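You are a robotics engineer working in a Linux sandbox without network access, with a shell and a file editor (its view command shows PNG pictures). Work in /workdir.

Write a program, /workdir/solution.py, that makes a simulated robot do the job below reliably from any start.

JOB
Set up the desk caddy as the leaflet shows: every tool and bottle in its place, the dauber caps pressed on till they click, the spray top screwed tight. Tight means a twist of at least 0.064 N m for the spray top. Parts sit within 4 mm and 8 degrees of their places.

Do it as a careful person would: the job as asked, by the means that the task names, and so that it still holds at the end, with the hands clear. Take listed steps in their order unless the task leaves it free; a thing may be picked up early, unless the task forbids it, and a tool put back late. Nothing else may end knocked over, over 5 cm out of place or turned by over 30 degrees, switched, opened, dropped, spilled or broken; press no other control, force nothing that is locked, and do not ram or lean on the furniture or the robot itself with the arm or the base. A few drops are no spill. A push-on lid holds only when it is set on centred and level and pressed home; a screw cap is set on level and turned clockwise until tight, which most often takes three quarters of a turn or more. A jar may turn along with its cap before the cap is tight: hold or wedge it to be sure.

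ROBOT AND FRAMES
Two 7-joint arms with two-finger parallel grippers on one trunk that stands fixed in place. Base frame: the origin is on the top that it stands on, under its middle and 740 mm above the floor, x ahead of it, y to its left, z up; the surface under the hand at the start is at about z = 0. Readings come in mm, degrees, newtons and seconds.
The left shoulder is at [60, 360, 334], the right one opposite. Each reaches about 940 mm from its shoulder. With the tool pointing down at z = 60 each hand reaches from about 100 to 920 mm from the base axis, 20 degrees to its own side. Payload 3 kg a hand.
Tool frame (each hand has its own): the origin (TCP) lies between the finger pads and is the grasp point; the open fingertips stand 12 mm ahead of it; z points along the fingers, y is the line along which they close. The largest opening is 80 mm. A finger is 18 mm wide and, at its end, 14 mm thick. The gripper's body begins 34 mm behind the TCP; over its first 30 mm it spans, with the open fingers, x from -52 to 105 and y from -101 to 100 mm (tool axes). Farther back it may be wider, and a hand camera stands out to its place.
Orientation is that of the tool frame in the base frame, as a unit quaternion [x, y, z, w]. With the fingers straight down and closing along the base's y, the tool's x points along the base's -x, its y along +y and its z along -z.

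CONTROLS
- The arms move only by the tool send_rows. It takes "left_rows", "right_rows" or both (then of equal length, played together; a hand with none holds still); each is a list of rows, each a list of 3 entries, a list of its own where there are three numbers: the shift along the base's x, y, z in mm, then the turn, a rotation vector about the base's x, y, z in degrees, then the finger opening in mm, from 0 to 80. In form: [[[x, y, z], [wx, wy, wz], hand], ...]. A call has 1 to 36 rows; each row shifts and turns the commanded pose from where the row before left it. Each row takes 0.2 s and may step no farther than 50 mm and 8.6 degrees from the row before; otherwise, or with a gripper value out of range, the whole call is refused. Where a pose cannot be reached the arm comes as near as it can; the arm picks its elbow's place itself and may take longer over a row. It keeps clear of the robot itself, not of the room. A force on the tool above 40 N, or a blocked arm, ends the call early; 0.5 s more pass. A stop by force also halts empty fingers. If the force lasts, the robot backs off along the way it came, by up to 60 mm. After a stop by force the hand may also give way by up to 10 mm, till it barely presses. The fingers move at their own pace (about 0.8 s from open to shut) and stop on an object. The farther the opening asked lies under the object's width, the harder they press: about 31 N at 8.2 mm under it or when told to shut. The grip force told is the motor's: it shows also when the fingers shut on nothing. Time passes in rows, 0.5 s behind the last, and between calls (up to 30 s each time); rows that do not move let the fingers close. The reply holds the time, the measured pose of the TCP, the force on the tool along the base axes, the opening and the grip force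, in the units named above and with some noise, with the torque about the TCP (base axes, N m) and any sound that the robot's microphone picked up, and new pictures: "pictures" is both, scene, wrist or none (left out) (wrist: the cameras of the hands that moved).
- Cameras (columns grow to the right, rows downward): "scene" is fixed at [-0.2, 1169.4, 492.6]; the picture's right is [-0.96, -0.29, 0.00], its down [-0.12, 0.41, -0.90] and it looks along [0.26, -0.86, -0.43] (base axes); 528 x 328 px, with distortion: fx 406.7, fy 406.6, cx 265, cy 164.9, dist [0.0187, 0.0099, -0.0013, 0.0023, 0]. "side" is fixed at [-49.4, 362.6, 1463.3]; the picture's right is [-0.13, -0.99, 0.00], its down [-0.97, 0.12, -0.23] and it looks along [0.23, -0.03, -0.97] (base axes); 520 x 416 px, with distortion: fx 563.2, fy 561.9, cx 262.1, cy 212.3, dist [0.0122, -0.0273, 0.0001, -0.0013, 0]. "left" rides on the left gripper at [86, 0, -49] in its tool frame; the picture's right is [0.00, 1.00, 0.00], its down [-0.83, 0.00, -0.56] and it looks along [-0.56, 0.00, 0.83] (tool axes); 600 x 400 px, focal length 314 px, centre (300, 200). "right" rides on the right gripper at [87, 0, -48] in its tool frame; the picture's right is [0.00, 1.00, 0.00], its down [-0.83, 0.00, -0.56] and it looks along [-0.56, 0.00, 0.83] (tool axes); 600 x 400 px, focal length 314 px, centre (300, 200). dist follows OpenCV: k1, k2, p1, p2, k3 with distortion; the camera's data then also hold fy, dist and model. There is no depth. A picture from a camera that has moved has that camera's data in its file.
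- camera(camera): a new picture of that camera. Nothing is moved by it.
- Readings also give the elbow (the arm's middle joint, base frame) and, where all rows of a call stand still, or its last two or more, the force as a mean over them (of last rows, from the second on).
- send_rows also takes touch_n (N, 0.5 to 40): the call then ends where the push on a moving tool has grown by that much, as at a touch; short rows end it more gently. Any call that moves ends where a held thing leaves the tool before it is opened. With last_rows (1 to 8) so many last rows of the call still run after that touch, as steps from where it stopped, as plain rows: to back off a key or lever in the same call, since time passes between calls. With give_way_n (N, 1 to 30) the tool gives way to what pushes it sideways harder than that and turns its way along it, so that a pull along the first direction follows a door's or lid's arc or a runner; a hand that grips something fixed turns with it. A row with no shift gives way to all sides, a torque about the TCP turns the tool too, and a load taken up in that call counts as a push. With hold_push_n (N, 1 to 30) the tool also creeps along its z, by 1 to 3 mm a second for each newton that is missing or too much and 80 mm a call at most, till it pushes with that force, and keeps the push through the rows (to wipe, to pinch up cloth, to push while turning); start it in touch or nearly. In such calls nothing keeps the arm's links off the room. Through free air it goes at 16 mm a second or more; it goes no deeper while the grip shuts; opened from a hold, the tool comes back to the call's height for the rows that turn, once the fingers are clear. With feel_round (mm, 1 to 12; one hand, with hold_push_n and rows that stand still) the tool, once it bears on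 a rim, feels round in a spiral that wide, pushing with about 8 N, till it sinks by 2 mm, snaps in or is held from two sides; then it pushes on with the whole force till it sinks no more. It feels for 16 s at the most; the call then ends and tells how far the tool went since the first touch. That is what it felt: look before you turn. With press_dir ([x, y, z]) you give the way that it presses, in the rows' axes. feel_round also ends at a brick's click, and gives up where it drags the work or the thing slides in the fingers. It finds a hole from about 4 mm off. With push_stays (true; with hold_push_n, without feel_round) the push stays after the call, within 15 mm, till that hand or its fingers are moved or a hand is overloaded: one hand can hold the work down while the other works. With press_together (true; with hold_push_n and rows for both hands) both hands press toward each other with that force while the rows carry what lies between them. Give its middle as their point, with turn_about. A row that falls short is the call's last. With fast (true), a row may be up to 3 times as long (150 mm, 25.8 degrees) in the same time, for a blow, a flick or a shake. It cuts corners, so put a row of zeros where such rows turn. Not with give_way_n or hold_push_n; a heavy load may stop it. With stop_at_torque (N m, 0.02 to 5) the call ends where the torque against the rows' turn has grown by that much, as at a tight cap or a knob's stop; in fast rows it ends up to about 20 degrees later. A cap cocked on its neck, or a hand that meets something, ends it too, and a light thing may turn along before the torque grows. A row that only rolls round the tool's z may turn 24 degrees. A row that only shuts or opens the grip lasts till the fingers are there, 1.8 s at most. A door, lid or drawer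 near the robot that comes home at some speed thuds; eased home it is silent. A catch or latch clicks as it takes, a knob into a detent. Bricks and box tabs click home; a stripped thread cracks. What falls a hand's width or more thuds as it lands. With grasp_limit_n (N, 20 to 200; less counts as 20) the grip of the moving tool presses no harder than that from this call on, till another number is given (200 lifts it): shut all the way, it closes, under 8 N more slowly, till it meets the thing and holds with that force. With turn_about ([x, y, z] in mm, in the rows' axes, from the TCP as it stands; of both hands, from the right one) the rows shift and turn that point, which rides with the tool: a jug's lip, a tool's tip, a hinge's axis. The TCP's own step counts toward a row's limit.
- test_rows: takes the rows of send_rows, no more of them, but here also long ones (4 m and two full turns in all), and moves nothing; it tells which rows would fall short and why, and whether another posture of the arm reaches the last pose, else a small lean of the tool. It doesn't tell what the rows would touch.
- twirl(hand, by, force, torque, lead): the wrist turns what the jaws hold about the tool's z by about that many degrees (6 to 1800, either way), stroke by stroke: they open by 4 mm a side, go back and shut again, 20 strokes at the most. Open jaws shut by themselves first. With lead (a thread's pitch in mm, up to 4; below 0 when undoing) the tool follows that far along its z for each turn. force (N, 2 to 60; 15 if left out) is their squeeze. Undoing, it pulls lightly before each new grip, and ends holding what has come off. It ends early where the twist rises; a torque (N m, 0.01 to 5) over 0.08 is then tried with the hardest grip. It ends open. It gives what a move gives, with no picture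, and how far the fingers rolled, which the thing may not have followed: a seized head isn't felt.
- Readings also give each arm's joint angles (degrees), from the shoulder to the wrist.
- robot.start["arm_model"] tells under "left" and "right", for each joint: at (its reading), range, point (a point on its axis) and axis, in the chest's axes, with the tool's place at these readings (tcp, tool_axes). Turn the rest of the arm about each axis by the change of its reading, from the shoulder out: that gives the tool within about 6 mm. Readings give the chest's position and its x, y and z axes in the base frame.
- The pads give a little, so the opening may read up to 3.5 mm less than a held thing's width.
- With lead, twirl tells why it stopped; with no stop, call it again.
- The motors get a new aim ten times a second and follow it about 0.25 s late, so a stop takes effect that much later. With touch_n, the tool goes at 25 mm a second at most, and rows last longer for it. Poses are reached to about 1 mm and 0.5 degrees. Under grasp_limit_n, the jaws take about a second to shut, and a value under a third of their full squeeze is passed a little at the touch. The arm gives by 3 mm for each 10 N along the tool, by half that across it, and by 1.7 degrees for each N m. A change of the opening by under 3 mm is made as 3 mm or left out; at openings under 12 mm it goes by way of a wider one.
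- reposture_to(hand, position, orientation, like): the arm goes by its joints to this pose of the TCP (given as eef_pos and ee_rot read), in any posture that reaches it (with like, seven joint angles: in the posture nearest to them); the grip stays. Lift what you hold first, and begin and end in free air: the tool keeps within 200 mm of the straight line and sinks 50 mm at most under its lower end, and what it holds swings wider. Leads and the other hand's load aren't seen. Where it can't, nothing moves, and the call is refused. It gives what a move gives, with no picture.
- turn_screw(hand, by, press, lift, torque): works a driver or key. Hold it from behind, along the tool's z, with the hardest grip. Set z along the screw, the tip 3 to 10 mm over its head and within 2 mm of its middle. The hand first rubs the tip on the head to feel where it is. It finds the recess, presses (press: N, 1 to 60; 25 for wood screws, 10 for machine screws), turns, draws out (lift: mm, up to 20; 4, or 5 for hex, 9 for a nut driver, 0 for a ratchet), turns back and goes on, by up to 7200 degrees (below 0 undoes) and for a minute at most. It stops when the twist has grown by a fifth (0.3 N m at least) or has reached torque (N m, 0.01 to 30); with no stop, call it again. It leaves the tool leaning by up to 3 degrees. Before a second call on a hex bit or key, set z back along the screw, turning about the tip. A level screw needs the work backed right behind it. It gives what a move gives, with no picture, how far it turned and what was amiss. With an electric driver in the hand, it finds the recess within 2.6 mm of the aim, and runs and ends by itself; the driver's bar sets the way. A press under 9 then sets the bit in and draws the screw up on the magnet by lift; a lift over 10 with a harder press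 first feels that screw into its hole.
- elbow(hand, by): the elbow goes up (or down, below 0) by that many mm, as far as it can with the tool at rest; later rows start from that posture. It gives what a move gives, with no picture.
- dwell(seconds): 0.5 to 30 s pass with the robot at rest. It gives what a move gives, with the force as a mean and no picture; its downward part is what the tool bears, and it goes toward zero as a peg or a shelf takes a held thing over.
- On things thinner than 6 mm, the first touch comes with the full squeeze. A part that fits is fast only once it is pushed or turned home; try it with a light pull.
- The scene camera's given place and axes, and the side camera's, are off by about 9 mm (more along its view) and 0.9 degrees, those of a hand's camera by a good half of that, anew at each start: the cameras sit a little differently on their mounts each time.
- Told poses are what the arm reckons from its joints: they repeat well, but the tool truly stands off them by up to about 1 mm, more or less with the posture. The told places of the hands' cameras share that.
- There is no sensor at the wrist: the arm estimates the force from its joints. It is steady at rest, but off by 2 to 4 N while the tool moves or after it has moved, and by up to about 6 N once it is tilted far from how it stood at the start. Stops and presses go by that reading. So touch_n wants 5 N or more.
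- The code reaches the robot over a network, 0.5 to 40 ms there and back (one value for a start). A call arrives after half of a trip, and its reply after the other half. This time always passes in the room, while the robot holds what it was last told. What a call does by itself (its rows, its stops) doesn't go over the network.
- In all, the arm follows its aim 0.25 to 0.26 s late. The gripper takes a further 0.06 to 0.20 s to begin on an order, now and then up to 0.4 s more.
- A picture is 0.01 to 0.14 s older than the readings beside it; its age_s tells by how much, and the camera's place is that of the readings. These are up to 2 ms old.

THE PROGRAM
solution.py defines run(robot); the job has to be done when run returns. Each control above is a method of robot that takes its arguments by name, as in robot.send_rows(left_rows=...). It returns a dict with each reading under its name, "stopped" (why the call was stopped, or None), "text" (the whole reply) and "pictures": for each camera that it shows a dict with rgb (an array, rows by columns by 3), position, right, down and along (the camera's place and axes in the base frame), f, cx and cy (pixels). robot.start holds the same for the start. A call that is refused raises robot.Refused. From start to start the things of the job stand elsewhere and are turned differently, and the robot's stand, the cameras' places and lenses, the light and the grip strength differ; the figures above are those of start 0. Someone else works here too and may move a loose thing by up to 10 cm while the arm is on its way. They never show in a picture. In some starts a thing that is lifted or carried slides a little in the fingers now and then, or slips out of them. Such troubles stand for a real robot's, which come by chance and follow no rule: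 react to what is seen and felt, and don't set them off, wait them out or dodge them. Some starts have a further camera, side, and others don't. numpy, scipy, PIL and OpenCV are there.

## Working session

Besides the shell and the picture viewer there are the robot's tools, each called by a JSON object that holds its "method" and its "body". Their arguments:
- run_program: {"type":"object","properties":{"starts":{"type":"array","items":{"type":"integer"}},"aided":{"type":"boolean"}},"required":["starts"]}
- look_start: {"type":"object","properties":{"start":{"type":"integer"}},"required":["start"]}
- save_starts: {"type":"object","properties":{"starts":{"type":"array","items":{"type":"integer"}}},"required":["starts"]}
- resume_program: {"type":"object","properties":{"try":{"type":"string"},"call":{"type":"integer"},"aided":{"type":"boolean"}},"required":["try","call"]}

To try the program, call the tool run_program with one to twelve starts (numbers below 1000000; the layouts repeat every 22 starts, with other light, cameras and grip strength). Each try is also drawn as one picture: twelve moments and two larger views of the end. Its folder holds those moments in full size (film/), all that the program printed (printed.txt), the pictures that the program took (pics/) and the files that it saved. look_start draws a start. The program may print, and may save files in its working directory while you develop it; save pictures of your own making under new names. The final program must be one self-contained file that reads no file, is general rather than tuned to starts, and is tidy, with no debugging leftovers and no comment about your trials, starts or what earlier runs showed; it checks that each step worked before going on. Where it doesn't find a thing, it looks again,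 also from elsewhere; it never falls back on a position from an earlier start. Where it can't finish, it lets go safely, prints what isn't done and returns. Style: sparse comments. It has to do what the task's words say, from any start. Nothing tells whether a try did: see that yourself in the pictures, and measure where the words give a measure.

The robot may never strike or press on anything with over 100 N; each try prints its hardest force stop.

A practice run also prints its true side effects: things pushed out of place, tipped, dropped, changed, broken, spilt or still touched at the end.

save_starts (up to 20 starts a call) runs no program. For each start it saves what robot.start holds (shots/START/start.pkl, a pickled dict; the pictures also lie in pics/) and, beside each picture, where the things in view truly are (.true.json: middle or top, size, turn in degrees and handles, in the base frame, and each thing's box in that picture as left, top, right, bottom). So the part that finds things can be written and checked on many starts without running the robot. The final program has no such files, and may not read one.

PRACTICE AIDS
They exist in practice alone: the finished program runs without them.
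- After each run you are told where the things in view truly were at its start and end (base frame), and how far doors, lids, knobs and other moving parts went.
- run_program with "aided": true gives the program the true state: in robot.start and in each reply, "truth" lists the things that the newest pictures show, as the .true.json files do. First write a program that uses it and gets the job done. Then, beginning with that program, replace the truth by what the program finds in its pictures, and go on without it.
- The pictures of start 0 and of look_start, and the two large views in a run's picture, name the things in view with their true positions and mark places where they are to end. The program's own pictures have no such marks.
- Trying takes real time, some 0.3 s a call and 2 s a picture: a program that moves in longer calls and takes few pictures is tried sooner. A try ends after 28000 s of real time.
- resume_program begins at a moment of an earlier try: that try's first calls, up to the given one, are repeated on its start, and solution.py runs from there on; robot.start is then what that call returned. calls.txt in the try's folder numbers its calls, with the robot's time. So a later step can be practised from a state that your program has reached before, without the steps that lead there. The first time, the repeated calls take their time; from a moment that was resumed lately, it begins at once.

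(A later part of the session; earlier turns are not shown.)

```bash
cd /workdir && cat src/30_vision.py src/40_world.py
```

```text
# ---------------------------------------------------------------- vision

TABLE_RGB = np.array([111.0, 136.0, 120.0])
LEVELS = 40
BLIND = LEVELS ** 3
DICE = np.random.default_rng(1)
# the ends of edges of an open finger's dark pad, and the way to their lighter side
PAD_EDGES = np.array([[(9, 49.3, -3), (9, 49.3, 7), (0, 1, 0)], [(7, 48.6, -5), (-6, 48.6, -5), (0, 1, 0)],
                      [(9, 42.5, 10), (9, 47.5, 10), (0, 0, 1)]])


def tints(rgb):
    level = np.log((rgb + 8) / (TABLE_RGB + 8))
    return np.stack([level[..., 0] - level[..., 1], level[..., 2] - level[..., 1], level.mean(-1)], -1)


def colour_table(leeway):
    """For each quantised colour, how much more it looks like each of COLOURS than like the table or anything."""
    steps = 400 * ((np.arange(LEVELS) + 0.5) / LEVELS) ** 2
    seen = tints(np.stack(np.meshgrid(steps, steps, steps, indexing="ij"), -1).reshape(-1, 3))
    like = []
    for model in COLOURS.values():
        spread = np.zeros((3, 3))
        spread[np.tril_indices(3)] = model[3:]
        spread = np.linalg.cholesky(spread @ spread.T + np.diag(leeway) ** 2 * bool(like))
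        off = np.linalg.solve(spread, (seen - model[:3]).T)
        like.append((1 + (off ** 2).sum(0) / 8) ** -5.5 / np.linalg.det(spread))
    like = np.array(like).T
    odds = like / (like + like[:, :1] * (np.arange(len(COLOURS)) > 0) + 12)
    odds[:, 0] = like[:, 0] / (like[:, 0] + 12)
    odds = np.c_[odds, 1 - odds[:, 0]]
    return np.vstack([odds, 0 * odds[:1]]).astype(np.float32)


LIKENESS, LENIENT = colour_table((0, 0, 0)), colour_table((0.03, 0.03, 0.25))


class Camera:
    def __init__(self):
        self.error, self.doubt, self.tables = Pose(), (4, 4, 10, 0.5, 0.5, 0.5), []

    def balance(self, rgb):
        """Evens out cast and exposure by the desk's green. The first pictures settle the cast."""
        pixels = cv2.resize(rgb, None, fx=0.2, fy=0.2, interpolation=cv2.INTER_AREA).reshape(-1, 3).astype(float)
        settled = len(self.tables) >= 6
        tint, table = tints(pixels), np.median(self.tables, 0) if settled else TABLE_RGB
        for within in (0.045,) if settled else (0.14, 0.07, 0.05):
            green = (norm(tint[:, :2] - tints(table)[:2]) < within) & (abs(tint[:, 2]) < 0.9)
            if green.mean() > 0.04:
                seen = np.percentile(pixels[green], 60, axis=0)
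                table = table * seen.sum() / table.sum() if settled else seen
        if not settled:
            self.tables.append(table)
        return rgb * (TABLE_RGB / table).astype(np.float32)


class View:
    def __init__(self, picture, camera, screens=()):
        rgb, self.camera = np.ascontiguousarray(picture["rgb"]), camera
        self.f, self.middle = picture["f"], np.array([picture["cx"], picture["cy"]]) - 0.5
        if "dist" in picture:
            K = np.array([[self.f, 0, self.middle[0]], [0, picture["fy"], self.middle[1]], [0, 0, 1]])
            rgb = cv2.undistort(rgb, K, np.asarray(picture["dist"], float))
        axes = np.array([picture["right"], picture["down"], picture["along"]], float).T
        self.told = Pose(picture["position"], Rotation.from_matrix(axes).as_matrix())
        self.rgb = rgb
        level = np.sqrt(cv2.GaussianBlur(camera.balance(rgb), (0, 0), 0.7) / 400)
        self.code = (np.minimum(level * LEVELS, LEVELS - 1).astype(int) @ [LEVELS ** 2, LEVELS, 1]).astype(np.uint16)
        self.code[[0, -1]] = self.code[:, [0, -1]] = BLIND
        self.code = self.without(*screens).code

    def without(self, *screens, edge=9):
        """The same view, blind wherever one of these clouds of points shows."""
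        view = copy.copy(self)
        view.code = self.code.copy()
        for points in screens:
            uv, depth = self.project(points)
            if (depth > 5).any():
                hull = cv2.convexHull(uv[depth > 5].astype(np.int32))
                cv2.fillConvexPoly(view.code, hull, BLIND)
                cv2.polylines(view.code, [hull], True, BLIND, edge)
        return view

    @property
    def pose(self):
        return self.told @ self.camera.error

    def flatten(self, local):
        depth = local[..., 2]
        return local[..., :2] * (self.f / np.maximum(depth, 1e-3))[..., None] + self.middle, depth

    def project(self, points):
        return self.flatten(self.pose.inv()(points))

    def sample(self, image, uv):
        rows, columns = image.shape
        return image[np.clip(uv[..., 1] + 0.5, 0, rows - 1).astype(int),
                     np.clip(uv[..., 0] + 0.5, 0, columns - 1).astype(int)]

    def codes(self, uv):
        return self.sample(self.code, uv)


def match(shape, p, R, views, count=160):
    """How well poses fit the pictures: the right colours within the outline, and not around it."""
    P, N, C = (v[:count] for v in shape.skin)
    H, n1, n2, tint = (v[:count] for v in shape.halo)
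    total, weight = np.zeros(len(p)), np.zeros(len(p))
    for view in views:
        camera = view.pose
        uv, depth = view.project(p + R @ shape.centre)
        slack = shape.reach * view.f / np.maximum(depth, 1)
        k = np.flatnonzero((depth > 10) & (abs(uv - view.middle) < view.middle + slack[:, None]).all(1))
        axes = (R[k].transpose(0, 2, 1) @ camera.R).astype(np.float32)
        origin = ((p[k] - camera.p) @ camera.R).astype(np.float32)[:, None]
        eye = np.einsum("nji,nj->ni", R[k], camera.p - p[k])
        far = norm(eye - shape.centre)[:, None]

        def share(points, heed, *colours):
            code = view.codes(view.flatten(points.astype(np.float32) @ axes + origin)[0])
            shown, like = heed * (code != BLIND), np.max([LIKENESS[code, c] for c in colours], 0)
            return (like * shown).sum(1) / (shown.sum(1) + 1e-6), shown.sum(1) / (heed.sum(1) + 1e-6)

        inside, shown = share(P, np.maximum(eye @ N.T - (N * P).sum(1), 0) / far, C)
        limb = (eye @ n1.T - (n1 * H).sum(1) + 3) * (eye @ n2.T - (n2 * H).sum(1) + 3) < 0.06 * far ** 2
        around, _ = share(H, limb, tint, shape.colour)
        heed = shown ** 2 * (300 / np.maximum(far[:, 0], 150))
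        total[k] += heed * (inside - 0.7 * around)
        weight[k] += heed
    return total / (weight + 0.1)


def shake(pose, frame, x):
    """Copies of a pose, each shifted and turned by a row of x in the axes of frame."""
    turns = frame.R @ rotmat(x[:, 3:]) @ frame.R.T
    return frame.p + x[:, :3] @ frame.R.T + turns @ (pose.p - frame.p), turns @ pose.R


def polish(shape, pose, views, sigma, frame=None, rounds=5, count=120):
    frame = frame or Pose(pose(shape.centre))
    best, sigma = np.zeros(6), np.asarray(sigma, float)
    for level in 0.62 ** np.arange(rounds):
        x = best + level * sigma * DICE.normal(size=(count, 6)) * (np.arange(count) > 0)[:, None]
        score = match(shape, *shake(pose, frame, x), views)
        score -= 0.004 * ((x / np.maximum(sigma, 1e-6)) ** 2).sum(1)
        best = x[np.argsort(-score)[:3 if level > 0.3 else 8]].mean(0)
    p, R = shake(pose, frame, best[None])
    return Pose(p[0], R[0]), match(shape, p, R, views, 400)[0]


def search(shape, views, low, high, rests, allowed, keep=4):
    """The best allowed places for a shape within a rectangle, as (score, pose); rests are poses over the origin."""
    step = shape.grain
    grid = np.mgrid[low[0]:high[0]:step, low[1]:high[1]:step, 0:1].reshape(3, -1).T
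    grid = grid[allowed(grid)]
    P, _, C = shape.skin
    found = []
    for rest in rests:
        anchor = P[norm(P - shape.centre).argmin()] if not shape.holds(shape.centre) else shape.centre
        alike = LIKENESS[:, np.flatnonzero(np.bincount(C) > 20)].max(1)
        codes = np.array([view.codes(view.project(grid + rest(anchor) * UP)[0]) for view in views])
        evidence = alike[codes].sum(0) / ((codes != BLIND).sum(0) + 0.3)
        cells = np.argsort(-evidence)[:2500]
        cells = grid[cells[evidence[cells] > 0.3]]
        span = norm((rest(shape.corners) - rest(anchor))[:, :2]).max()
        turning = shape.order > 0 or 1 < rest.tilt() < 179
        yaws = np.arange(*shape.yaws, np.clip(np.degrees(2 * step / span), 5, 30)) if turning else np.zeros(1)
        R = np.tile(rz(yaws), (len(cells), 1, 1))
        p = np.repeat(cells, len(yaws), 0) + R @ (rest.p - rest(anchor) * (1, 1, 0))
        R = R @ rest.R
        for count, left in ((30, 4000), (80, 400), (160, 300)):
            if len(p) > left or count == 160:
                score = np.concatenate([match(shape, p[i:i + 8000], R[i:i + 8000], views, count)
                                        for i in range(0, max(len(p), 1), 8000)])
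                k = np.argsort(-score)[:left]
                p, R = p[k], R[k]
        sigma = (step, step, 0, 0, 0, np.degrees(1.5 * step / span) * turning)
        for _ in range(keep):
            if len(p):
                pose, score = polish(shape, Pose(p[0], R[0]), views, sigma, rounds=4, count=60)
                if shape.reach > 100 and score > 0.1:
                    pose, score = polish(shape, pose, views, (10, 10, 0, 0, 0, 1.5), rounds=7, count=250)
                found.append((score, pose))
                other = norm(p + R @ shape.centre - pose(shape.centre)) > 0.6 * np.sort(shape.size)[1] + 5
                other |= turning & ((R * pose.R).sum((1, 2)) < 1.5)
                other[0] = False
                p, R = p[other], R[other]
    return sorted(found, key=lambda f: -f[0])


def outline(shape, pose, view, hidden=None):
    """The edges of a shape that a view shows: points, their outward image normals, and the colours on both sides."""
    P, T, n1, n2, c1, c2, bulging = shape.edges
    ray = unit(pose.inv()(view.pose.p) - P)
    f1, f2 = (n1 * ray).sum(1), (n2 * ray).sum(1)
    limb = bulging & (f1 * f2 < 0)
    crease = (np.minimum(f1, f2) > 0.15) & ((c1 != c2) | ((n1 * n2).sum(1) < 0.6))
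    k = np.flatnonzero((limb | crease) & (abs((T * ray).sum(1)) < 0.97))
    path = P[k, None] + ray[k, None] * np.geomspace(1.5, 2 * shape.reach, 14)[:, None]
    k = k[~shape.holds(path, -0.25).any(1)]
    if hidden:
        k = k[~hidden(pose(P[k]), view.pose.p)]
    P, T, ray, n1, n2, limb = P[k], T[k], ray[k], n1[k], n2[k], limb[k]
    across = unit(np.cross(T, ray))
    away = np.where(limb[:, None], n1 + n2, (n2 - n1) * np.where(bulging[k], 1, -1)[:, None])
    flat = norm(away) < 1e-3
    away[flat] = UP
    across *= np.where((across * away).sum(1) < 0, -1, 1)[:, None]
    first = ~limb | (f1[k] > 0)
    inner = np.where(first, c1[k], c2[k])
    outer = np.where(limb, np.where(first, c2[k], c1[k]), c2[k])
    outer[limb & (outer != COLOUR["shade"])] = -1
    uv = view.project(pose(P))[0]
    along = unit(view.project(pose(P + 0.1 * T))[0] - uv)
    normal = along[:, ::-1] * (-1, 1)
    normal *= np.sign(((view.project(pose(P + 0.1 * across))[0] - uv) * normal).sum(1))[:, None]
    shown = (view.codes(uv + 4 * normal) != BLIND) & (view.codes(uv - 4 * normal) != BLIND)
    return pose(P)[shown], normal[shown], inner[shown], outer[shown]


def find_edges(view, uv, normal, inner, outer, reach):
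    """Offset along each normal to the likeliest edge within reach pixels, and its clarity."""
    s = np.arange(-np.ceil(reach) - 3, np.ceil(reach) + 3.1, 0.5)
    line = uv[:, None] + s[:, None] * normal[:, None]
    profile = 0
    for side in (-1.2, 0, 1.2):
        at = (line + side * normal[:, None, ::-1] * (-1, 1)).astype(np.float32)
        profile = profile + cv2.remap(view.rgb, at[..., 0], at[..., 1], cv2.INTER_LINEAR).astype(np.float32) / 3
    profile = ndimage.gaussian_filter1d(profile, 1.2, axis=1)
    slope = profile[:, 7:-5] - profile[:, 5:-7]
    slope = norm(slope - 0.6 * slope.mean(2, keepdims=True)) / np.sqrt(profile[:, 6:-6].mean(2) + 30)
    code = view.codes(line)
    own = LENIENT[code, inner[:, None]]
    beyond = np.where((outer >= 0)[:, None], LENIENT[code, outer[:, None]], 1 - own)
    clarity = slope / (slope + 0.6) * (0.3 + 0.7 * own[:, 1:-11]) * (0.3 + 0.7 * beyond[:, 11:-1])
    s = s[6:-6]
    peak = np.zeros_like(slope, bool)
    peak[:, 1:-1] = (slope[:, 1:-1] >= slope[:, :-2]) & (slope[:, 1:-1] > slope[:, 2:]) & (slope[:, 1:-1] > 0.2)
    k = np.clip((peak * clarity * np.exp(-0.7 * (s / reach) ** 2)).argmax(1), 1, len(s) - 2)
    i = np.arange(len(k))
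    before, top, after = slope[i, k - 1], slope[i, k], slope[i, k + 1]
    return s[k] + 0.25 * (before - after) / np.minimum(before - 2 * top + after, -1e-6), (peak * clarity)[i, k]


def image_pull(view, uv, depth, normal):
    """How many pixels points move along their image normals for each mm along the camera's axes."""
    return np.c_[normal * view.f, -(normal * (uv - view.middle)).sum(1)] / depth[:, None]


def place_by_fingers(views):
    """Finds a camera's place on the hand from where the open fingers' dark pads meet their light shells."""
    grey = np.median([view.rgb.mean(2) for view in views], 0).astype(np.float32)
    view, s = views[0], np.arange(-30, 30.1, 0.25)
    for _ in range(3):
        A, b = [], []
        for start, end, lighter in (*PAD_EDGES, *PAD_EDGES * (1, -1, 1)):
            uv, depth = view.project(view.tool(np.linspace(start, end, 15)))
            normal = unit(uv[-1] - uv[0])[::-1] * (-1, 1)
            normal *= np.sign(normal @ (view.project(view.tool(start + lighter))[0] - uv[0]))
            shown = uv[:, 1] < len(grey) - 4
            if shown.sum() < 6:
                continue
            uv, depth = uv[shown], depth[shown]
            at = (uv[:, None] + s[:, None] * normal).astype(np.float32)
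            profile = cv2.remap(grey, at[..., 0], at[..., 1], cv2.INTER_LINEAR, borderMode=cv2.BORDER_REPLICATE).mean(0)
            slope = ndimage.gaussian_filter1d(profile, 4, order=1)
            weight = np.maximum(slope - 0.7 * slope.max(), 0)
            A.append(image_pull(view, uv, depth, np.tile(normal, (len(uv), 1))).mean(0))
            b.append(weight @ s / (weight.sum() + 1e-9))
        view.camera.error = view.camera.error @ Pose(-np.linalg.lstsq(A, b, rcond=None)[0])
    view.camera.doubt = (0.02, 0.02, 0.02, 0.5, 0.5, 0.5)


def fit(shape, pose, views, sigma, frame=None, hidden=None, slack=2.5, cameras=()):
    """Pose that lays the shape's edges on those in the pictures, and the share of them that it finds there.

    sigma: how far it may be off, along and about the axes of frame; slack: the first error allowed for, in mm.
    The mounting errors of the given cameras are fitted along with it."""
    frame = frame or Pose(pose(shape.centre))
    local, errors = frame.inv() @ pose, [camera.error for camera in cameras]
    prior = 1 / np.maximum(np.concatenate([sigma, *(camera.doubt for camera in cameras)]), 1e-4) ** 2
    x, support = np.zeros(len(prior)), 0.0
    for level in np.geomspace(slack, 0.4, 3 + int(slack > 1.6) + int(slack > 5)):
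        A, b, w, reaches = [], [], [], []
        for view in views:
            P, normal, inner, outer = outline(shape, pose, view, hidden)
            if len(P) < 6:
                continue
            uv, depth = view.project(P)
            reach = max(2.0, level * view.f / np.median(depth) + 1)
            offset, clarity = find_edges(view, uv, normal, inner, outer, reach)
            g = image_pull(view, uv, depth, normal)
            pull = g @ view.pose.R.T @ frame.R
            rows = [pull, np.radians(np.cross((P - frame.p) @ frame.R - x[:3], pull))]
            for camera in cameras:
                rows += [v * (camera is view.camera) for v in (-g, -np.radians(np.cross(view.pose.inv()(P), g)))]
            A.append(np.hstack(rows))
            b.append(offset)
            w.append(clarity)
            reaches.append(np.full(len(P), reach))
        if not A:
            break
        A, b, w, reaches = (np.concatenate(v) for v in (A, b, w, reaches))
        step = np.zeros(len(x))
        for share in (0.8, 0.5, 0.35, 0.3, 0.3):
            heed = 0.6 * w / (1 + ((b - A @ step) / (share * reaches)) ** 2) ** 2
            step = np.linalg.solve(A.T @ (heed[:, None] * A) + np.diag(prior), A.T @ (heed * b) - prior * x)
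        x += step
        pose = frame.nudged(x) @ local
        for k, camera in enumerate(cameras):
            camera.error = errors[k].nudged(x[6 + 6 * k:])
        support = np.mean((abs(b - A @ step) < 1.2) & (w > 0.08))
    return pose, support
# ---------------------------------------------------------------- world

CELL, COARSE = 2.0, 5
GRID_LOW, GRID_SIZE = np.array([-400.0, -1100.0]), np.array([650, 1100])
DESK = np.array([-40.0, -850.0]), np.array([720.0, 900.0])


def cells(points):
    return tuple(np.moveaxis(np.clip((points[..., :2] - GRID_LOW) / CELL, 0, GRID_SIZE - 1).astype(int), -1, 0))


def widen(heights, mm):
    n = int(round(mm / CELL))
    square = int(round(0.41 * n))
    heights = cv2.dilate(heights, np.ones((2 * square + 1,) * 2, np.uint8))
    return cv2.dilate(heights, cv2.getStructuringElement(cv2.MORPH_CROSS, (3, 3)), iterations=n - square)


def stamp(heights, points):
    np.maximum.at(heights, cells(points), points[:, 2].astype(np.float32))


class Relief:
    """The height of whatever stands on the desk. What is clear of it stays clear when it is lifted."""

    def __init__(self, heights):
        self.widened = {0: heights}

    def height(self, points, margin=0):
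        if margin not in self.widened:
            self.widened[margin] = widen(self.widened[0], margin)
        return self.widened[margin][cells(points)]

    def hides(self, points, eye):
        path = points[:, None] + unit(eye - points)[:, None] * np.arange(3, 200, 2.5)[:, None]
        nearer = norm(path - points[:, None]) < norm(eye - points)[:, None]
        return (nearer & (path[..., 2] < self.height(path) - 1.5)).any(1)


def by_handle(pose, views, relief):
    """The cup's pose, turned to where its handle shows."""
    views = [view.without(pose(SHAPES["cup"].parts[0].corners.reshape(-1, 3)), edge=1) for view in views]
    yaws, points = np.arange(0, 360, 3.0), pose(HANDLE.skin[0])
    shown = max(np.mean((view.codes(view.project(points)[0]) != BLIND) & ~relief.hides(points, view.pose.p))
                for view in views)
    score = match(HANDLE, np.tile(pose.p, (len(yaws), 1)), pose.R @ rz(yaws), views)
    best = score.argmax() if score.max() > max(score[0] + 0.1, 0.2 if shown > 0.4 else 0.45) else 0
    return pose @ flat_pose(0, 0, 0, yaws[best])


def by_mouth(pose, view):
    """A standing cap's pose, turned over if need be: from near by, its hollow shows darker than its rim."""
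    upright = pose if pose.tilt() < 90 else pose @ CAP_OVER
    eye, shades = upright.inv()(view.pose.p) - CAP_OVER.p, []
    for radii in ((2, 4, 6, 8, 10, 11, 12), (14.7,)):
        rings = np.vstack([radius * rz(np.arange(0, 360, 10.0))[:, :, 0] for radius in radii])
        uv = view.project(upright(rings + CAP_OVER.p))[0]
        shades.append(view.sample(view.rgb.mean(2), uv)[view.codes(uv) != BLIND])
    if upright.tilt() > 20 or not 0.35 * norm(eye) < eye[2] or norm(eye) > 200 or min(map(len, shades)) < 24:
        return pose
    return upright @ CAP_OVER if np.percentile(shades[0], 12) < 0.84 * np.percentile(shades[1], 70) else upright


class Thing:
    def __init__(self, name):
        self.name, self.kind = name, "cap" if name in CAPS else name
        self.shape = SHAPES[self.kind]
        self.pose = self.host = self.last_place = None
        self.last_axis = UP
        self.fast = self.doubted = False
        self.twists = []

    @property
    def centre(self):
        return self.pose(self.shape.centre)

    @property
    def seated(self):
        return self.host is not None and self.name in SEATS and self.host.name == SEATS[self.name].host


class World:
    def __init__(self, shoulders):
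        self.things = {name: Thing(name) for name in ("caddy", "leaflet", *STANDS, *SEATS)}
        self.wall = 630.0
        self.robot, self.keep_out = np.zeros((2, *GRID_SIZE), np.float32)
        stamp(self.robot, SHAPES["mast"].points)
        for shoulder in shoulders:
            stamp(self.robot, SHAPES["pedestal"].points + shoulder * (1, 1, 0))
            stamp(self.keep_out, SHAPES["keep-out"].points + shoulder * (1, 1, 0))
        self.clutter = np.full(GRID_SIZE, 280, np.float32)
        self.bulk = np.zeros(GRID_SIZE, bool)

    def __getitem__(self, name):
        return self.things[name]

    def riders(self, host):
        direct = [thing for thing in self.things.values() if thing.host is host]
        return direct + [rider for thing in direct for rider in self.riders(thing)]

    def move(self, thing, pose):
        """Gives a thing a new pose; whatever stands in it goes along."""
        for rider in self.riders(thing):
            rider.pose = pose @ thing.pose.inv() @ rider.pose
        thing.pose = pose

    def place(self, thing, pose):
        """Notes a thing that has turned up somewhere new."""
        if thing.name in SEATS or thing.pose is None:
            self.lose(thing, pose.p)
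        else:
            self.move(thing, pose)
        if thing.kind == "cap" and pose.R[:, 2] @ thing.last_axis < -0.5:
            pose = pose @ CAP_OVER
        thing.pose, thing.doubted, thing.fast, thing.twists = pose, False, False, []
        self.explain_clutter(thing)

    def lose(self, thing, near):
        for lost in (*self.riders(thing), thing):
            lost.last_axis = lost.last_axis if lost.pose is None else lost.pose.R[:, 2]
            lost.pose, lost.host, lost.last_place, lost.doubted = None, None, near, False

    def seat(self, thing):
        """Where a thing belongs, once its host is in place too."""
        host = self[SEATS[thing.name].host]
        return (self.seat(host) if host.name in SEATS and not host.seated else host.pose) @ SEATS[thing.name].place

    def relief(self, *without, clutter=True, as_seated=()):
        heights = self.robot.copy()
        if clutter:
            heights = np.max([heights, self.keep_out, self.clutter], 0)
            heights[int((self.wall - GRID_LOW[0]) / CELL):] = 2000
        for thing in self.things.values():
            if thing in as_seated:
                stamp(heights, self.seat(thing)(thing.shape.points))
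            elif thing.pose is not None and thing not in without:
                stamp(heights, thing.pose(thing.shape.points))
        return Relief(heights)

    def kit_relief(self, without):
        """The relief of just the things that go into the caddy."""
        heights = np.zeros(GRID_SIZE, np.float32)
        for name in SEATS:
            if self[name].pose is not None and self[name] is not without:
                stamp(heights, self[name].pose(self[name].shape.points))
        return Relief(heights)

    def map_clutter(self, views):
        """Outlines, from the bare desk that shows around it, all that is neither desk nor a known thing."""
        step, levels = CELL * COARSE, np.arange(0, 290, 20.0)
        size = GRID_SIZE // COARSE
        floor = np.dstack([*np.meshgrid(*(GRID_LOW[k] + step * (np.arange(size[k]) + 0.5) for k in (0, 1)), indexing="ij"),
                           np.zeros(size)])
        voxels = floor[:, :, None] + levels[:, None] * UP
        free = np.zeros(voxels.shape[:3], bool)
        for view in views:
            bare = cv2.erode((LIKENESS[view.code, 0] > 0.5).astype(np.uint8), np.ones((3, 3), np.uint8))
            uv, depth = view.project(voxels)
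            free |= (view.sample(bare, uv) > 0) & (depth > 0)
        known = self.relief(clutter=False).height(floor, 16) > 0
        strange = cv2.morphologyEx((~free[..., 0] & ~known).astype(np.uint8), cv2.MORPH_OPEN, np.ones((2, 2), np.uint8),
                                   anchor=(0, 0))
        strange[floor[..., 0] < DESK[0][0]] = 0
        heights = strange * np.minimum(np.cumprod(~free, 2).sum(2) * 20 + 10, 280)
        bulk = cv2.morphologyEx(strange, cv2.MORPH_OPEN, np.ones((9, 9), np.uint8))
        self.clutter, bulk = (np.kron(v, np.ones((COARSE, COARSE))).astype(np.float32) for v in (heights, bulk))
        self.clutter, self.bulk = widen(self.clutter, 6), widen(bulk, 8) > 0

    def explain_clutter(self, thing):
        """Takes a thing that has been found out of the clutter."""
        footprint = np.zeros(GRID_SIZE, np.float32)
        footprint[cells(thing.pose(thing.shape.points))] = 1
        self.clutter[(widen(footprint, 60) > 0) & ~self.bulk] = 0

    def likeness(self, thing, pose, views, relief):
        """How far the thing's colours show where it would be seen, and how much of it would be seen."""
        P, N, C = thing.shape.skin
        total = weight = 0.0
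        for view in views:
            eye = view.pose.p
            ray = unit(pose.inv()(eye) - P)
            uv, depth = view.project(pose(P))
            code = view.codes(uv)
            k = np.flatnonzero(((ray * N).sum(1) > 0.2) & (code != BLIND) & (depth > 10))
            path = P[k, None] + ray[k, None] * np.geomspace(2, 2 * thing.shape.reach, 10)[:, None]
            k = k[~thing.shape.holds(path).any(1) & ~relief.hides(pose(P[k]), eye)]
            total, weight = total + LENIENT[code[k], C[k]].sum(), weight + len(k)
        return total / max(weight, 1), weight / len(P)

    def settle(self, thing, pose, views, relief, slack=3.0):
        """Fits a thing that rests on a level floor; gives its pose and how sure it is."""
        turning = thing.shape.order > 0 or 20 < pose.tilt() < 160
        if thing.kind == "cup" and pose.tilt() < 20:
            pose = by_handle(fit(thing.shape, pose, views, (slack, slack, 0, 0, 0, 0), slack=slack)[0], views, relief)
        sigma = (slack, slack, 0.3, 0.1, 0.1, 60 * slack / thing.shape.reach * turning)
        fitted, support = fit(thing.shape, pose, views, sigma, hidden=relief.hides, slack=slack)
        R = rz(twist(fitted.R @ pose.R.T)) @ pose.R
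        level = Pose(fitted(thing.shape.centre) - R @ thing.shape.centre, R).at_height(pose.p[2])
        return level, support * self.likeness(thing, fitted, views, relief)[0]

    def find(self, thing, views, area=DESK, rests=None, shape=None):
        """The likeliest place of a thing that nothing else is known to take up, and how sure it is."""
        shape, leaflet = shape or thing.shape, self["leaflet"]
        if area is DESK and leaflet.pose is not None:
            views = [view.without(leaflet.pose(leaflet.shape.corners), edge=1) for view in views]
        relief = self.relief(thing, *self.riders(thing), clutter=False)
        rests = rests or [shape.resting(shape.rests[0])]
        floor = max(rest(shape.corners)[:, 2].min() for rest in rests)

        def allowed(points):
            borne = (relief.height(points) < floor + 4) & (relief.height(points, 20) > floor - 4)
            return borne & ~(self.bulk[cells(points)] & (shape.reach < 150))

        best = None, 0.0
        for score, pose in search(shape, views, *area, rests, allowed):
            skin = pose(shape.skin[0])
            if np.mean(skin[:, 2] < relief.height(skin) - 3) < 0.3 and score > 0.15:
                model = copy.copy(thing)
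                model.shape = shape
                pose, sure = self.settle(model, pose, views, relief, max(4.0, shape.reach / 12))
                if np.sqrt(sure * score) > best[1]:
                    best = pose, np.sqrt(sure * score)
        return best
```

```bash
cd /workdir && cat src/20_shapes.py
```

```text
# ---------------------------------------------------------------- shapes

# mean, then the lower triangle of the spread, of (log red/green, log blue/green, log brightness) over the table's
COLOURS = {
    "table": (0.00, 0.00, -0.10, 0.028, 0.008, 0.021, 0.018, 0.038, 0.280),
    "blue": (0.03, 0.16, 0.37, 0.030, -0.002, 0.023, 0.039, 0.015, 0.224),
    "shade": (-0.02, 0.19, -0.26, 0.084, -0.028, 0.026, 0.288, -0.040, 0.314),
    "wood": (0.37, -0.21, 0.04, 0.051, -0.047, 0.050, 0.026, 0.173, 0.338),
    "white": (0.19, 0.12, 0.58, 0.024, 0.003, 0.025, 0.040, 0.047, 0.125),
    "black": (0.16, 0.07, -1.11, 0.076, 0.015, 0.052, -0.012, 0.041, 0.462),
    "teal": (-0.48, 0.08, -0.50, 0.262, 0.008, 0.044, 0.157, 0.045, 0.221),
    "pink": (0.64, 0.22, -0.18, 0.102, 0.023, 0.038, -0.012, 0.037, 0.228),
    "navy": (0.07, 0.69, -1.03, 0.126, 0.043, 0.211, 0.194, -0.102, 0.257),
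    "lilac": (0.31, 0.35, -0.01, 0.051, 0.049, 0.070, -0.008, -0.240, 0.316),
    "slate": (0.16, 0.30, -0.35, 0.057, 0.011, 0.026, 0.008, 0.056, 0.163),
    "red": (0.55, 0.09, 0.03, 0.266, 0.023, 0.028, -0.206, 0.075, 0.245),
    "pale": (0.26, 0.05, -0.03, 0.042, -0.004, 0.036, 0.017, -0.010, 0.231),
    "rose": (0.34, 0.08, 0.16, 0.042, 0.004, 0.027, -0.024, 0.096, 0.209),
    "steel": (0.21, 0.03, 0.25, 0.044, -0.009, 0.040, 0.028, 0.180, 0.210),
    "cream": (0.25, -0.16, 0.48, 0.055, -0.040, 0.039, -0.040, 0.011, 0.157),
    "mint": (-0.22, -0.05, 0.12, 0.064, 0.014, 0.025, 0.036, 0.116, 0.166),
    "denim": (0.07, 0.28, -0.17, 0.042, -0.029, 0.046, -0.006, 0.073, 0.219),
    "card": (0.21, 0.05, 0.23, 0.035, -0.003, 0.033, 0.022, -0.003, 0.249),
    "ply": (0.32, -0.14, 0.35, 0.040, -0.036, 0.039, -0.021, 0.060, 0.185),
    "frost": (0.15, 0.10, 0.14, 0.039, 0.019, 0.028, 0.093, 0.073, 0.140),
    "tan": (0.16, -0.06, -0.54, 0.083, -0.018, 0.038, -0.049, 0.144, 0.262),
    "mirror": (0.02, -0.02, -0.28, 0.052, 0.008, 0.054, 0.053, 0.095, 0.140),
    "hair": (0.16, 0.06, -0.97, 0.105, 0.036, 0.033, -0.322, 0.076, 0.531),
    "chrome": (0.20, 0.01, -0.00, 0.056, -0.036, 0.062, 0.027, 0.102, 0.255),
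    "ivory": (0.21, -0.01, 0.49, 0.042, -0.038, 0.047, -0.035, 0.102, 0.213),
    "glaze": (0.17, 0.07, -0.12, 0.098, 0.019, 0.049, 0.063, 0.020, 0.280),
    "bore": (0.23, 0.05, -0.25, 0.026, -0.001, 0.024, -0.049, 0.210, 0.322),
}
COLOUR = {name: k for k, name in enumerate([*COLOURS, "any"])}
RAGGED = [COLOUR[name] for name in ("red", "hair")]


def spread_along(counts):
    """Owner of each of sum(counts) samples, and its share of the way along that owner."""
    owner = np.repeat(np.arange(len(counts)), counts)
    return owner, (np.arange(len(owner)) - np.repeat(np.cumsum(counts) - counts, counts) + 0.5) / counts[owner]


class Part:
    """A solid swept along its z from rows of (half width, height, colour from there on); round if it has no depth."""

    def __init__(self, rows, depth=None, corner=0.3, at=Pose(), hollow=False, rim=None):
        self.half, self.z = np.array([row[:2] for row in rows], float).T
        self.depth, self.at, self.hollow = depth, at, hollow
        if not hollow:
            rows = [(0, rows[0][1], rows[0][2]), *rows, (0, rows[-1][1], rows[-1][2])]
        else:
            rows = [(0, rows[0][1], rows[0][2]), *rows, (rows[-1][0] + 0.2, *rows[-1][1:])]
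        half, z = np.array([row[:2] for row in rows], float).T[..., None]
        if depth is None:
            a = np.radians(np.arange(0, 360, 9))
            x, y, facing = half * np.cos(a), half * np.sin(a), a + np.radians(4.5)
        else:
            arc = np.linspace(0, 90, 6) if corner > 1 else np.array([45.0])
            a = np.radians(np.concatenate([arc + quarter for quarter in (0, 90, 180, 270)]))
            side = np.repeat([(1, 1), (-1, 1), (-1, -1), (1, -1)], len(arc), 0).T
            r = np.minimum(half, corner if corner > 1 else 0)
            x, y = side[0] * (half - r) + r * np.cos(a), side[1] * (depth - r) + r * np.sin(a)
            facing = a + (np.roll(a, -1) - a) % (2 * np.pi) / 2
        corners = np.dstack([x, y, z + 0 * x])
        out = np.c_[np.cos(facing), np.sin(facing), 0 * facing]
        rise, flare = np.diff(z, axis=0), (np.diff(corners, axis=0) * out).sum(2)
        flare = np.where(rise == 0, np.diff(half, axis=0), flare)
        normals = unit(out * rise[..., None] - UP * flare[..., None]) * (-1 if hollow else 1)
        self.corners, self.normals = at(corners), normals @ at.R.T
        self.colours = np.array([COLOUR[row[2]] for row in rows[:-1]])[:, None] + np.zeros(len(facing), int)
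        if rim:
            self.colours[abs(normals[..., 1]) < 0.9] = COLOUR[rim]

    def placed(self, pose):
        part = copy.copy(self)
        part.at, part.corners, part.normals = pose @ self.at, pose(self.corners), self.normals @ pose.R.T
        return part

    def holds(self, points, margin=0.0):
        x, y, z = np.moveaxis(self.at.inv()(points), -1, 0)
        half = np.interp(z, self.z, self.half) + margin
        across = np.hypot(x, y) < half if self.depth is None else (abs(x) < half) & (abs(y) < self.depth + margin)
        return across & (z > self.z[0] - margin) & (z < self.z[-1] + margin + 1.1 * self.hollow)

    def faces(self, step):
        """Points over the surface, with normals, colours and the area that each stands for."""
        after = np.roll(self.corners, -1, 1)
        a, b, c, d = (v.reshape(-1, 3) for v in (self.corners[:-1], after[:-1], self.corners[1:], after[1:]))
        wide = np.maximum(1, np.ceil(np.maximum(norm(b - a), norm(d - c)) / step)).astype(int)
        tall = np.maximum(1, np.ceil(np.maximum(norm(c - a), norm(d - b)) / step)).astype(int)
        quad, u = spread_along(wide)
        low, high = (a[quad] + u[:, None] * (b - a)[quad]), (c[quad] + u[:, None] * (d - c)[quad])
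        strip, v = spread_along(tall[quad])
        quad = quad[strip]
        area = norm(np.cross(d - a, c - b)) / (2 * wide * tall)
        return (low[strip] + v[:, None] * (high - low)[strip], self.normals.reshape(-1, 3)[quad],
                self.colours.ravel()[quad], area[quad])

    def edges(self, step, rng):
        """Points along the mesh's edges, with their direction and the normals and colours on both sides."""
        V, N, C = self.corners, self.normals, self.colours
        middle = (V[:-1] + V[1:] + np.roll(V[:-1] + V[1:], -1, 1)) / 4
        rings = V[1:-1], np.roll(V, -1, 1)[1:-1], N[:-1], N[1:], middle[1:] - middle[:-1]
        seams = V[:-1], V[1:], np.roll(N, 1, 1), N, middle - np.roll(middle, 1, 1)
        a, b, n1, n2, across = (np.vstack([p.reshape(-1, 3), q.reshape(-1, 3)]) for p, q in zip(rings, seams))
        c1, c2 = np.r_[C[:-1].ravel(), C.ravel()], np.r_[C[1:].ravel(), C.ravel()]
        bulging = ((n2 - n1) * across).sum(1) > 1e-6
        k, share = spread_along((norm(b - a) / step + rng.random(len(a))).astype(int) * (bulging | (c1 != c2)))
        return a[k] + share[:, None] * (b - a)[k], unit(b - a)[k], n1[k], n2[k], c1[k], c2[k], bulging[k]


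def hole(x, y, rows, **shape):
    return Part(rows, at=Pose((x, y, 0)), hollow=True, **shape)


def block(half_x, half_y, low, high, colour, x=0.0, y=0.0, **shape):
    return Part([(half_x, low, colour), (half_x, high, colour)], half_y, at=Pose((x, y, 0)), **shape)


class Shape:
    """A thing's form and colours. rests: the tilts about its x at which it can stand or lie."""

    def __init__(self, *parts, rests=(0,), order=0, grain=None, yaws=(0, 360)):
        rng = np.random.default_rng(0)
        self.parts, self.rests, self.order, self.yaws = parts, rests, order, yaws
        self.corners = np.vstack([part.corners.reshape(-1, 3) for part in parts])
        self.size = np.ptp(self.corners, axis=0)
        self.grain = grain or float(np.clip(np.sort(self.size)[1] / 5, 3, 14))
        self.height = self.corners[:, 2].max()
        self.centre = UP * self.height / 2
        self.reach = norm(self.corners - self.centre).max()
        P, N, C, area = (np.concatenate(v) for v in zip(*(part.faces(1.6) for part in parts)))
        bare = ~self.holds(P + 0.3 * N) & self.holds(P - 0.3 * N, 0.2)
        self.points = P[bare]
        k = rng.choice(len(P), 400, p=area * bare / (area * bare).sum())
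        self.skin = P[k], N[k], C[k]
        self.colour = np.bincount(C[k], 1.05 + N[k, 2]).argmax()
        step = np.clip(self.reach / 40, 1.5, 5)
        edges = [np.concatenate(v) for v in zip(*(part.edges(step, rng) for part in parts))]
        P, _, n1, n2, c1, c2, bulging = edges
        out = unit(n1 + n2)
        bare = ~self.holds(P + 0.6 * out) & self.holds(P - 0.6 * out, 0.3)
        self.edges = [v[bare & ~np.isin(c1, RAGGED) & ~np.isin(c2, RAGGED)] for v in edges]
        halo = P + out * np.clip(self.reach / 15, 3, 8)
        share = bare * bulging * ~self.holds(halo, 2) * (0.3 + norm(n1 - n2))
        k = rng.choice(len(P), 400, p=share / share.sum())
        self.halo = halo[k], n1[k], n2[k], c1[k]

    def holds(self, points, margin=0.0):
        solid = np.any([part.holds(points, margin) for part in self.parts if not part.hollow], 0)
        return solid & ~np.any([part.holds(points, -margin) for part in self.parts if part.hollow], 0)

    def resting(self, tilt, floor=0.0):
        """Its pose at that tilt on a level floor, with its centre over the origin."""
        R = rx(tilt)
        return Pose((*-(R @ self.centre)[:2], floor - (self.corners @ R[2]).min()), R)


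def dauber_shape(body):
    return Shape(Part([(15, 0, "glaze"), (17, 2, "glaze"), (17, 8, body), (17, 53.6, "glaze"), (17, 57, body),
                       (17, 63, body), (13.2, 65, body), (13.2, 71.5, body), (12, 72, "slate"), (11.5, 74, "slate"),
                       (8.4, 78, "slate")]), rests=(0, 90))


def rod(start, end, radius, colour):
    along = np.subtract(end, start)
    return Part([(radius, 0, colour), (radius, norm(along), colour)], at=Pose(start, aligned(UP, unit(along))))


def well(x, y, radius):
    return hole(x, y, [(radius, FLOOR, "shade"), (radius, 29, "blue")])


def slot(x, y, half_x, half_y):
    return hole(x, y, [(half_x, FLOOR, "shade"), (half_x, 29, "blue")], depth=half_y)


# The leaflet's plan of the caddy: x runs towards the bottles, y to the back.
FLOOR = 6.0
WELLS = {"black dauber": (16, 42, 17.9), "teal dauber": (66, 42, 17.9), "pink dauber": (116, 42, 17.9),
         "spritz bottle": (16, -40, 17.9), "mister": (66, -40, 11.9), "scrubber": (116, -40, 16.4),
         "dome brush": (-108, -43, 20), "cup": (-91, 36, 30)}
SLOTS = {"divider": (-20, 0, 1.7, 55.4), "ruler": (-52, -60, 11.4, 1.8), "creaser": (-52, -24, 9.3, 2.8)}
CUP_HOLES = {"glue pen": (7.55, -13.05, 6.4), "detail brush": (-15.05, 0, 5.6), "mop brush": (7.55, 13.05, 7.1)}
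HANDLE = Shape(*(rod(a, b, 3.6, "rose") for a, b in pairwise(
    [(-28, 0, 67), (-43, 0, 67), (-49, 0, 61), (-49, 0, 44), (-43, 0, 38), (-28, 0, 37)])))

SHAPES = {
    "caddy": Shape(block(145.9, 77.9, 0, 29.7, "blue", corner=8),
                   *(well(*w) for w in WELLS.values()), *(slot(*s) for s in SLOTS.values()), order=1),
    "leaflet": Shape(Part([(210, 0, "any"), (210, 300, "any")], 1), rests=(-30,), order=1, yaws=(-135, -45)),
    "pedestal": Shape(Part([(72, 0, "white"), (70, 100, "white"), (60, 145, "white"), (62, 400, "white")]),
                      block(80, 94, 0, 22, "white", -75), block(75, 72, 0, 100, "white", -75)),
    "keep-out": Shape(Part([(95, 0, "any"), (95, 135, "any"), (78, 165, "any")])),
    "mast": Shape(Part([(50, 0, "black"), (50, 50, "black"), (40, 50, "black"), (40, 90, "black")]),
                  block(68, 27, 88, 107, "black", 3), rod((-20, 0, 100), (-190, 0, 800), 24, "black")),
    "holder": Shape(block(68.5, 19.5, 0, 20, "wood", corner=4), order=2),
    "rack": Shape(*(block(108, 5, 0, 14, "wood", y=y) for y in (-45, 45)),
                  *(block(5, 45, 0, 6, "wood", x=x) for x in (-93, 93)),
                  *(block(2, 6, 14, 20, "wood", x + dx, y) for x in (-88, 0, 90) for dx in (-12, 12) for y in (-45, 45)),
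                  order=2),
    "divider": Shape(Part([(54.8, 0, "card"), (54.8, 25, "card"), (69, 25, "card"), (72, 27, "card"), (72, 70, "card"),
                           (69, 77, "card"), (62, 80, "card")], 1.5, rim="ply"), rests=(0, 90), order=2),
    "black dauber": dauber_shape("black"),
    "teal dauber": dauber_shape("teal"),
    "pink dauber": dauber_shape("pink"),
    "cap": Shape(Part([(16, 0, "frost"), (16.1, 17.6, "white"), (14.2, 19, "white")]), rests=(0, 90)),
    "spritz bottle": Shape(Part([(14.8, 0, "navy"), (16.8, 2, "navy"), (16.8, 54, "navy"), (15.2, 60.8, "navy"),
                                 (7.2, 67, "navy"), (7.1, 78.7, "navy")]), rests=(0, 90)),
    "mister": Shape(Part([(9.3, 0, "glaze"), (11, 2, "glaze"), (11, 8, "lilac"), (11, 56, "glaze"), (11, 61, "lilac"),
                          (11, 79, "lilac"), (8.3, 82, "lilac")]), rests=(0, 90)),
    "scrubber": Shape(Part([(13.8, 0, "pale"), (15.6, 2, "pale"), (15.6, 43, "red"), (17, 52, "red"), (15, 59, "red"),
                            (8, 62, "red")]), rests=(0, 90)),
    "spray top": Shape(Part([(11.2, 0, "black"), (11.2, 14.6, "black"), (9.5, 16, "black"), (7.3, 16, "black"),
                             (6.7, 33, "black"), (5.5, 34, "black")]), rests=(105, 0)),
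    "dome brush": Shape(Part([(17.8, 0, "tan"), (18, 23, "mirror"), (22.3, 23, "mirror"), (26.1, 29, "mirror"),
                              (25.3, 40, "steel"), (22.8, 46, "steel"), (17, 52, "steel"), (9, 56, "steel"),
                              (2, 57, "steel")]), rests=(0, 72)),
    "cup": Shape(Part([(26, 0, "rose"), (28.5, 3, "rose"), (29.3, 7.5, "glaze"), (29.4, 26.7, "rose"),
                       (28.7, 70, "rose"), (27.5, 78.3, "rose")]),
                 hole(0, 0, [(25.7, 70, "white"), (25.8, 70, "rose"), (25.8, 78.2, "rose")]),
                 *(hole(x, y, [(r, 6, "bore"), (r, 70, "white")]) for x, y, r in CUP_HOLES.values()),
                 *HANDLE.parts, rests=(0, 90, -90), order=1),
    "glue pen": Shape(Part([(3, 0, "mint"), (5.6, 3, "mint"), (5.6, 86, "white"), (5.6, 120, "white"),
                            (4, 122, "white")]), rests=(90,)),
    "detail brush": Shape(Part([(3, 0, "denim"), (4.8, 3, "denim"), (4.6, 110, "chrome"), (3.5, 130, "hair"),
                                (1, 145, "hair")]), rests=(90,)),
    "mop brush": Shape(Part([(4, 0, "black"), (6, 3, "black"), (6, 112.7, "chrome"), (6.5, 130, "hair"), (11.5, 150, "hair"),
                             (8, 164, "hair")]), rests=(90,)),
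    "ruler": Shape(Part([(9, 0, "cream"), (11, 2, "cream"), (11, 148, "cream"), (9, 150, "cream")], 1.5),
                   rests=(90,), order=2),
    "creaser": Shape(Part([(7, 0, "ivory"), (9, 2, "ivory"), (9, 100, "ivory"), (6, 116, "ivory"), (1, 130, "ivory")], 2.5),
                     rests=(90,), order=2),
}

# How things lie on their stands before the job.
STANDS = {
    "rack": {name: Pose((x, -65, z), rx(-90)) for name, x, z in (
        ("mop brush", 91, 20), ("ruler", 46, 15.5), ("glue pen", 1, 19.6), ("creaser", -42, 16.5),
        ("detail brush", -87, 18.8))},
    "holder": {"divider": Pose((0, 0, 4))},
}
LOADED = {stand: Shape(*SHAPES[stand].parts, *(part.placed(pose) for name, pose in load.items()
                                               for part in SHAPES[name].parts), order=1, grain=6)
          for stand, load in STANDS.items()}

# Where everything belongs, in the leaflet's order, and how deep it goes in there.
Seat = namedtuple("Seat", "host place depth")
DAUBERS = ("black dauber", "teal dauber", "pink dauber")
CAPS = ("first cap", "second cap", "third cap")
CAP_OVER = Pose(UP * SHAPES["cap"].height, rx(180))


def in_caddy(*names):
    return {name: Seat("caddy", flat_pose(*{**WELLS, **SLOTS}[name][:2], FLOOR, 90 * (name == "divider")), 24)
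            for name in names}


SEATS = {
    **in_caddy("divider", *DAUBERS),
    **{cap: Seat(dauber, Pose((0, 0, 65.5)), 13) for cap, dauber in zip(CAPS, DAUBERS)},
    **in_caddy("spritz bottle", "mister", "scrubber"),
    "spray top": Seat("spritz bottle", Pose((0, 0, 73.5)), 6),
    **in_caddy("dome brush", "cup"),
    **{name: Seat("cup", Pose((x, y, 6)), 72) for name, (x, y, _) in CUP_HOLES.items()},
    **in_caddy("creaser", "ruler"),
}
```

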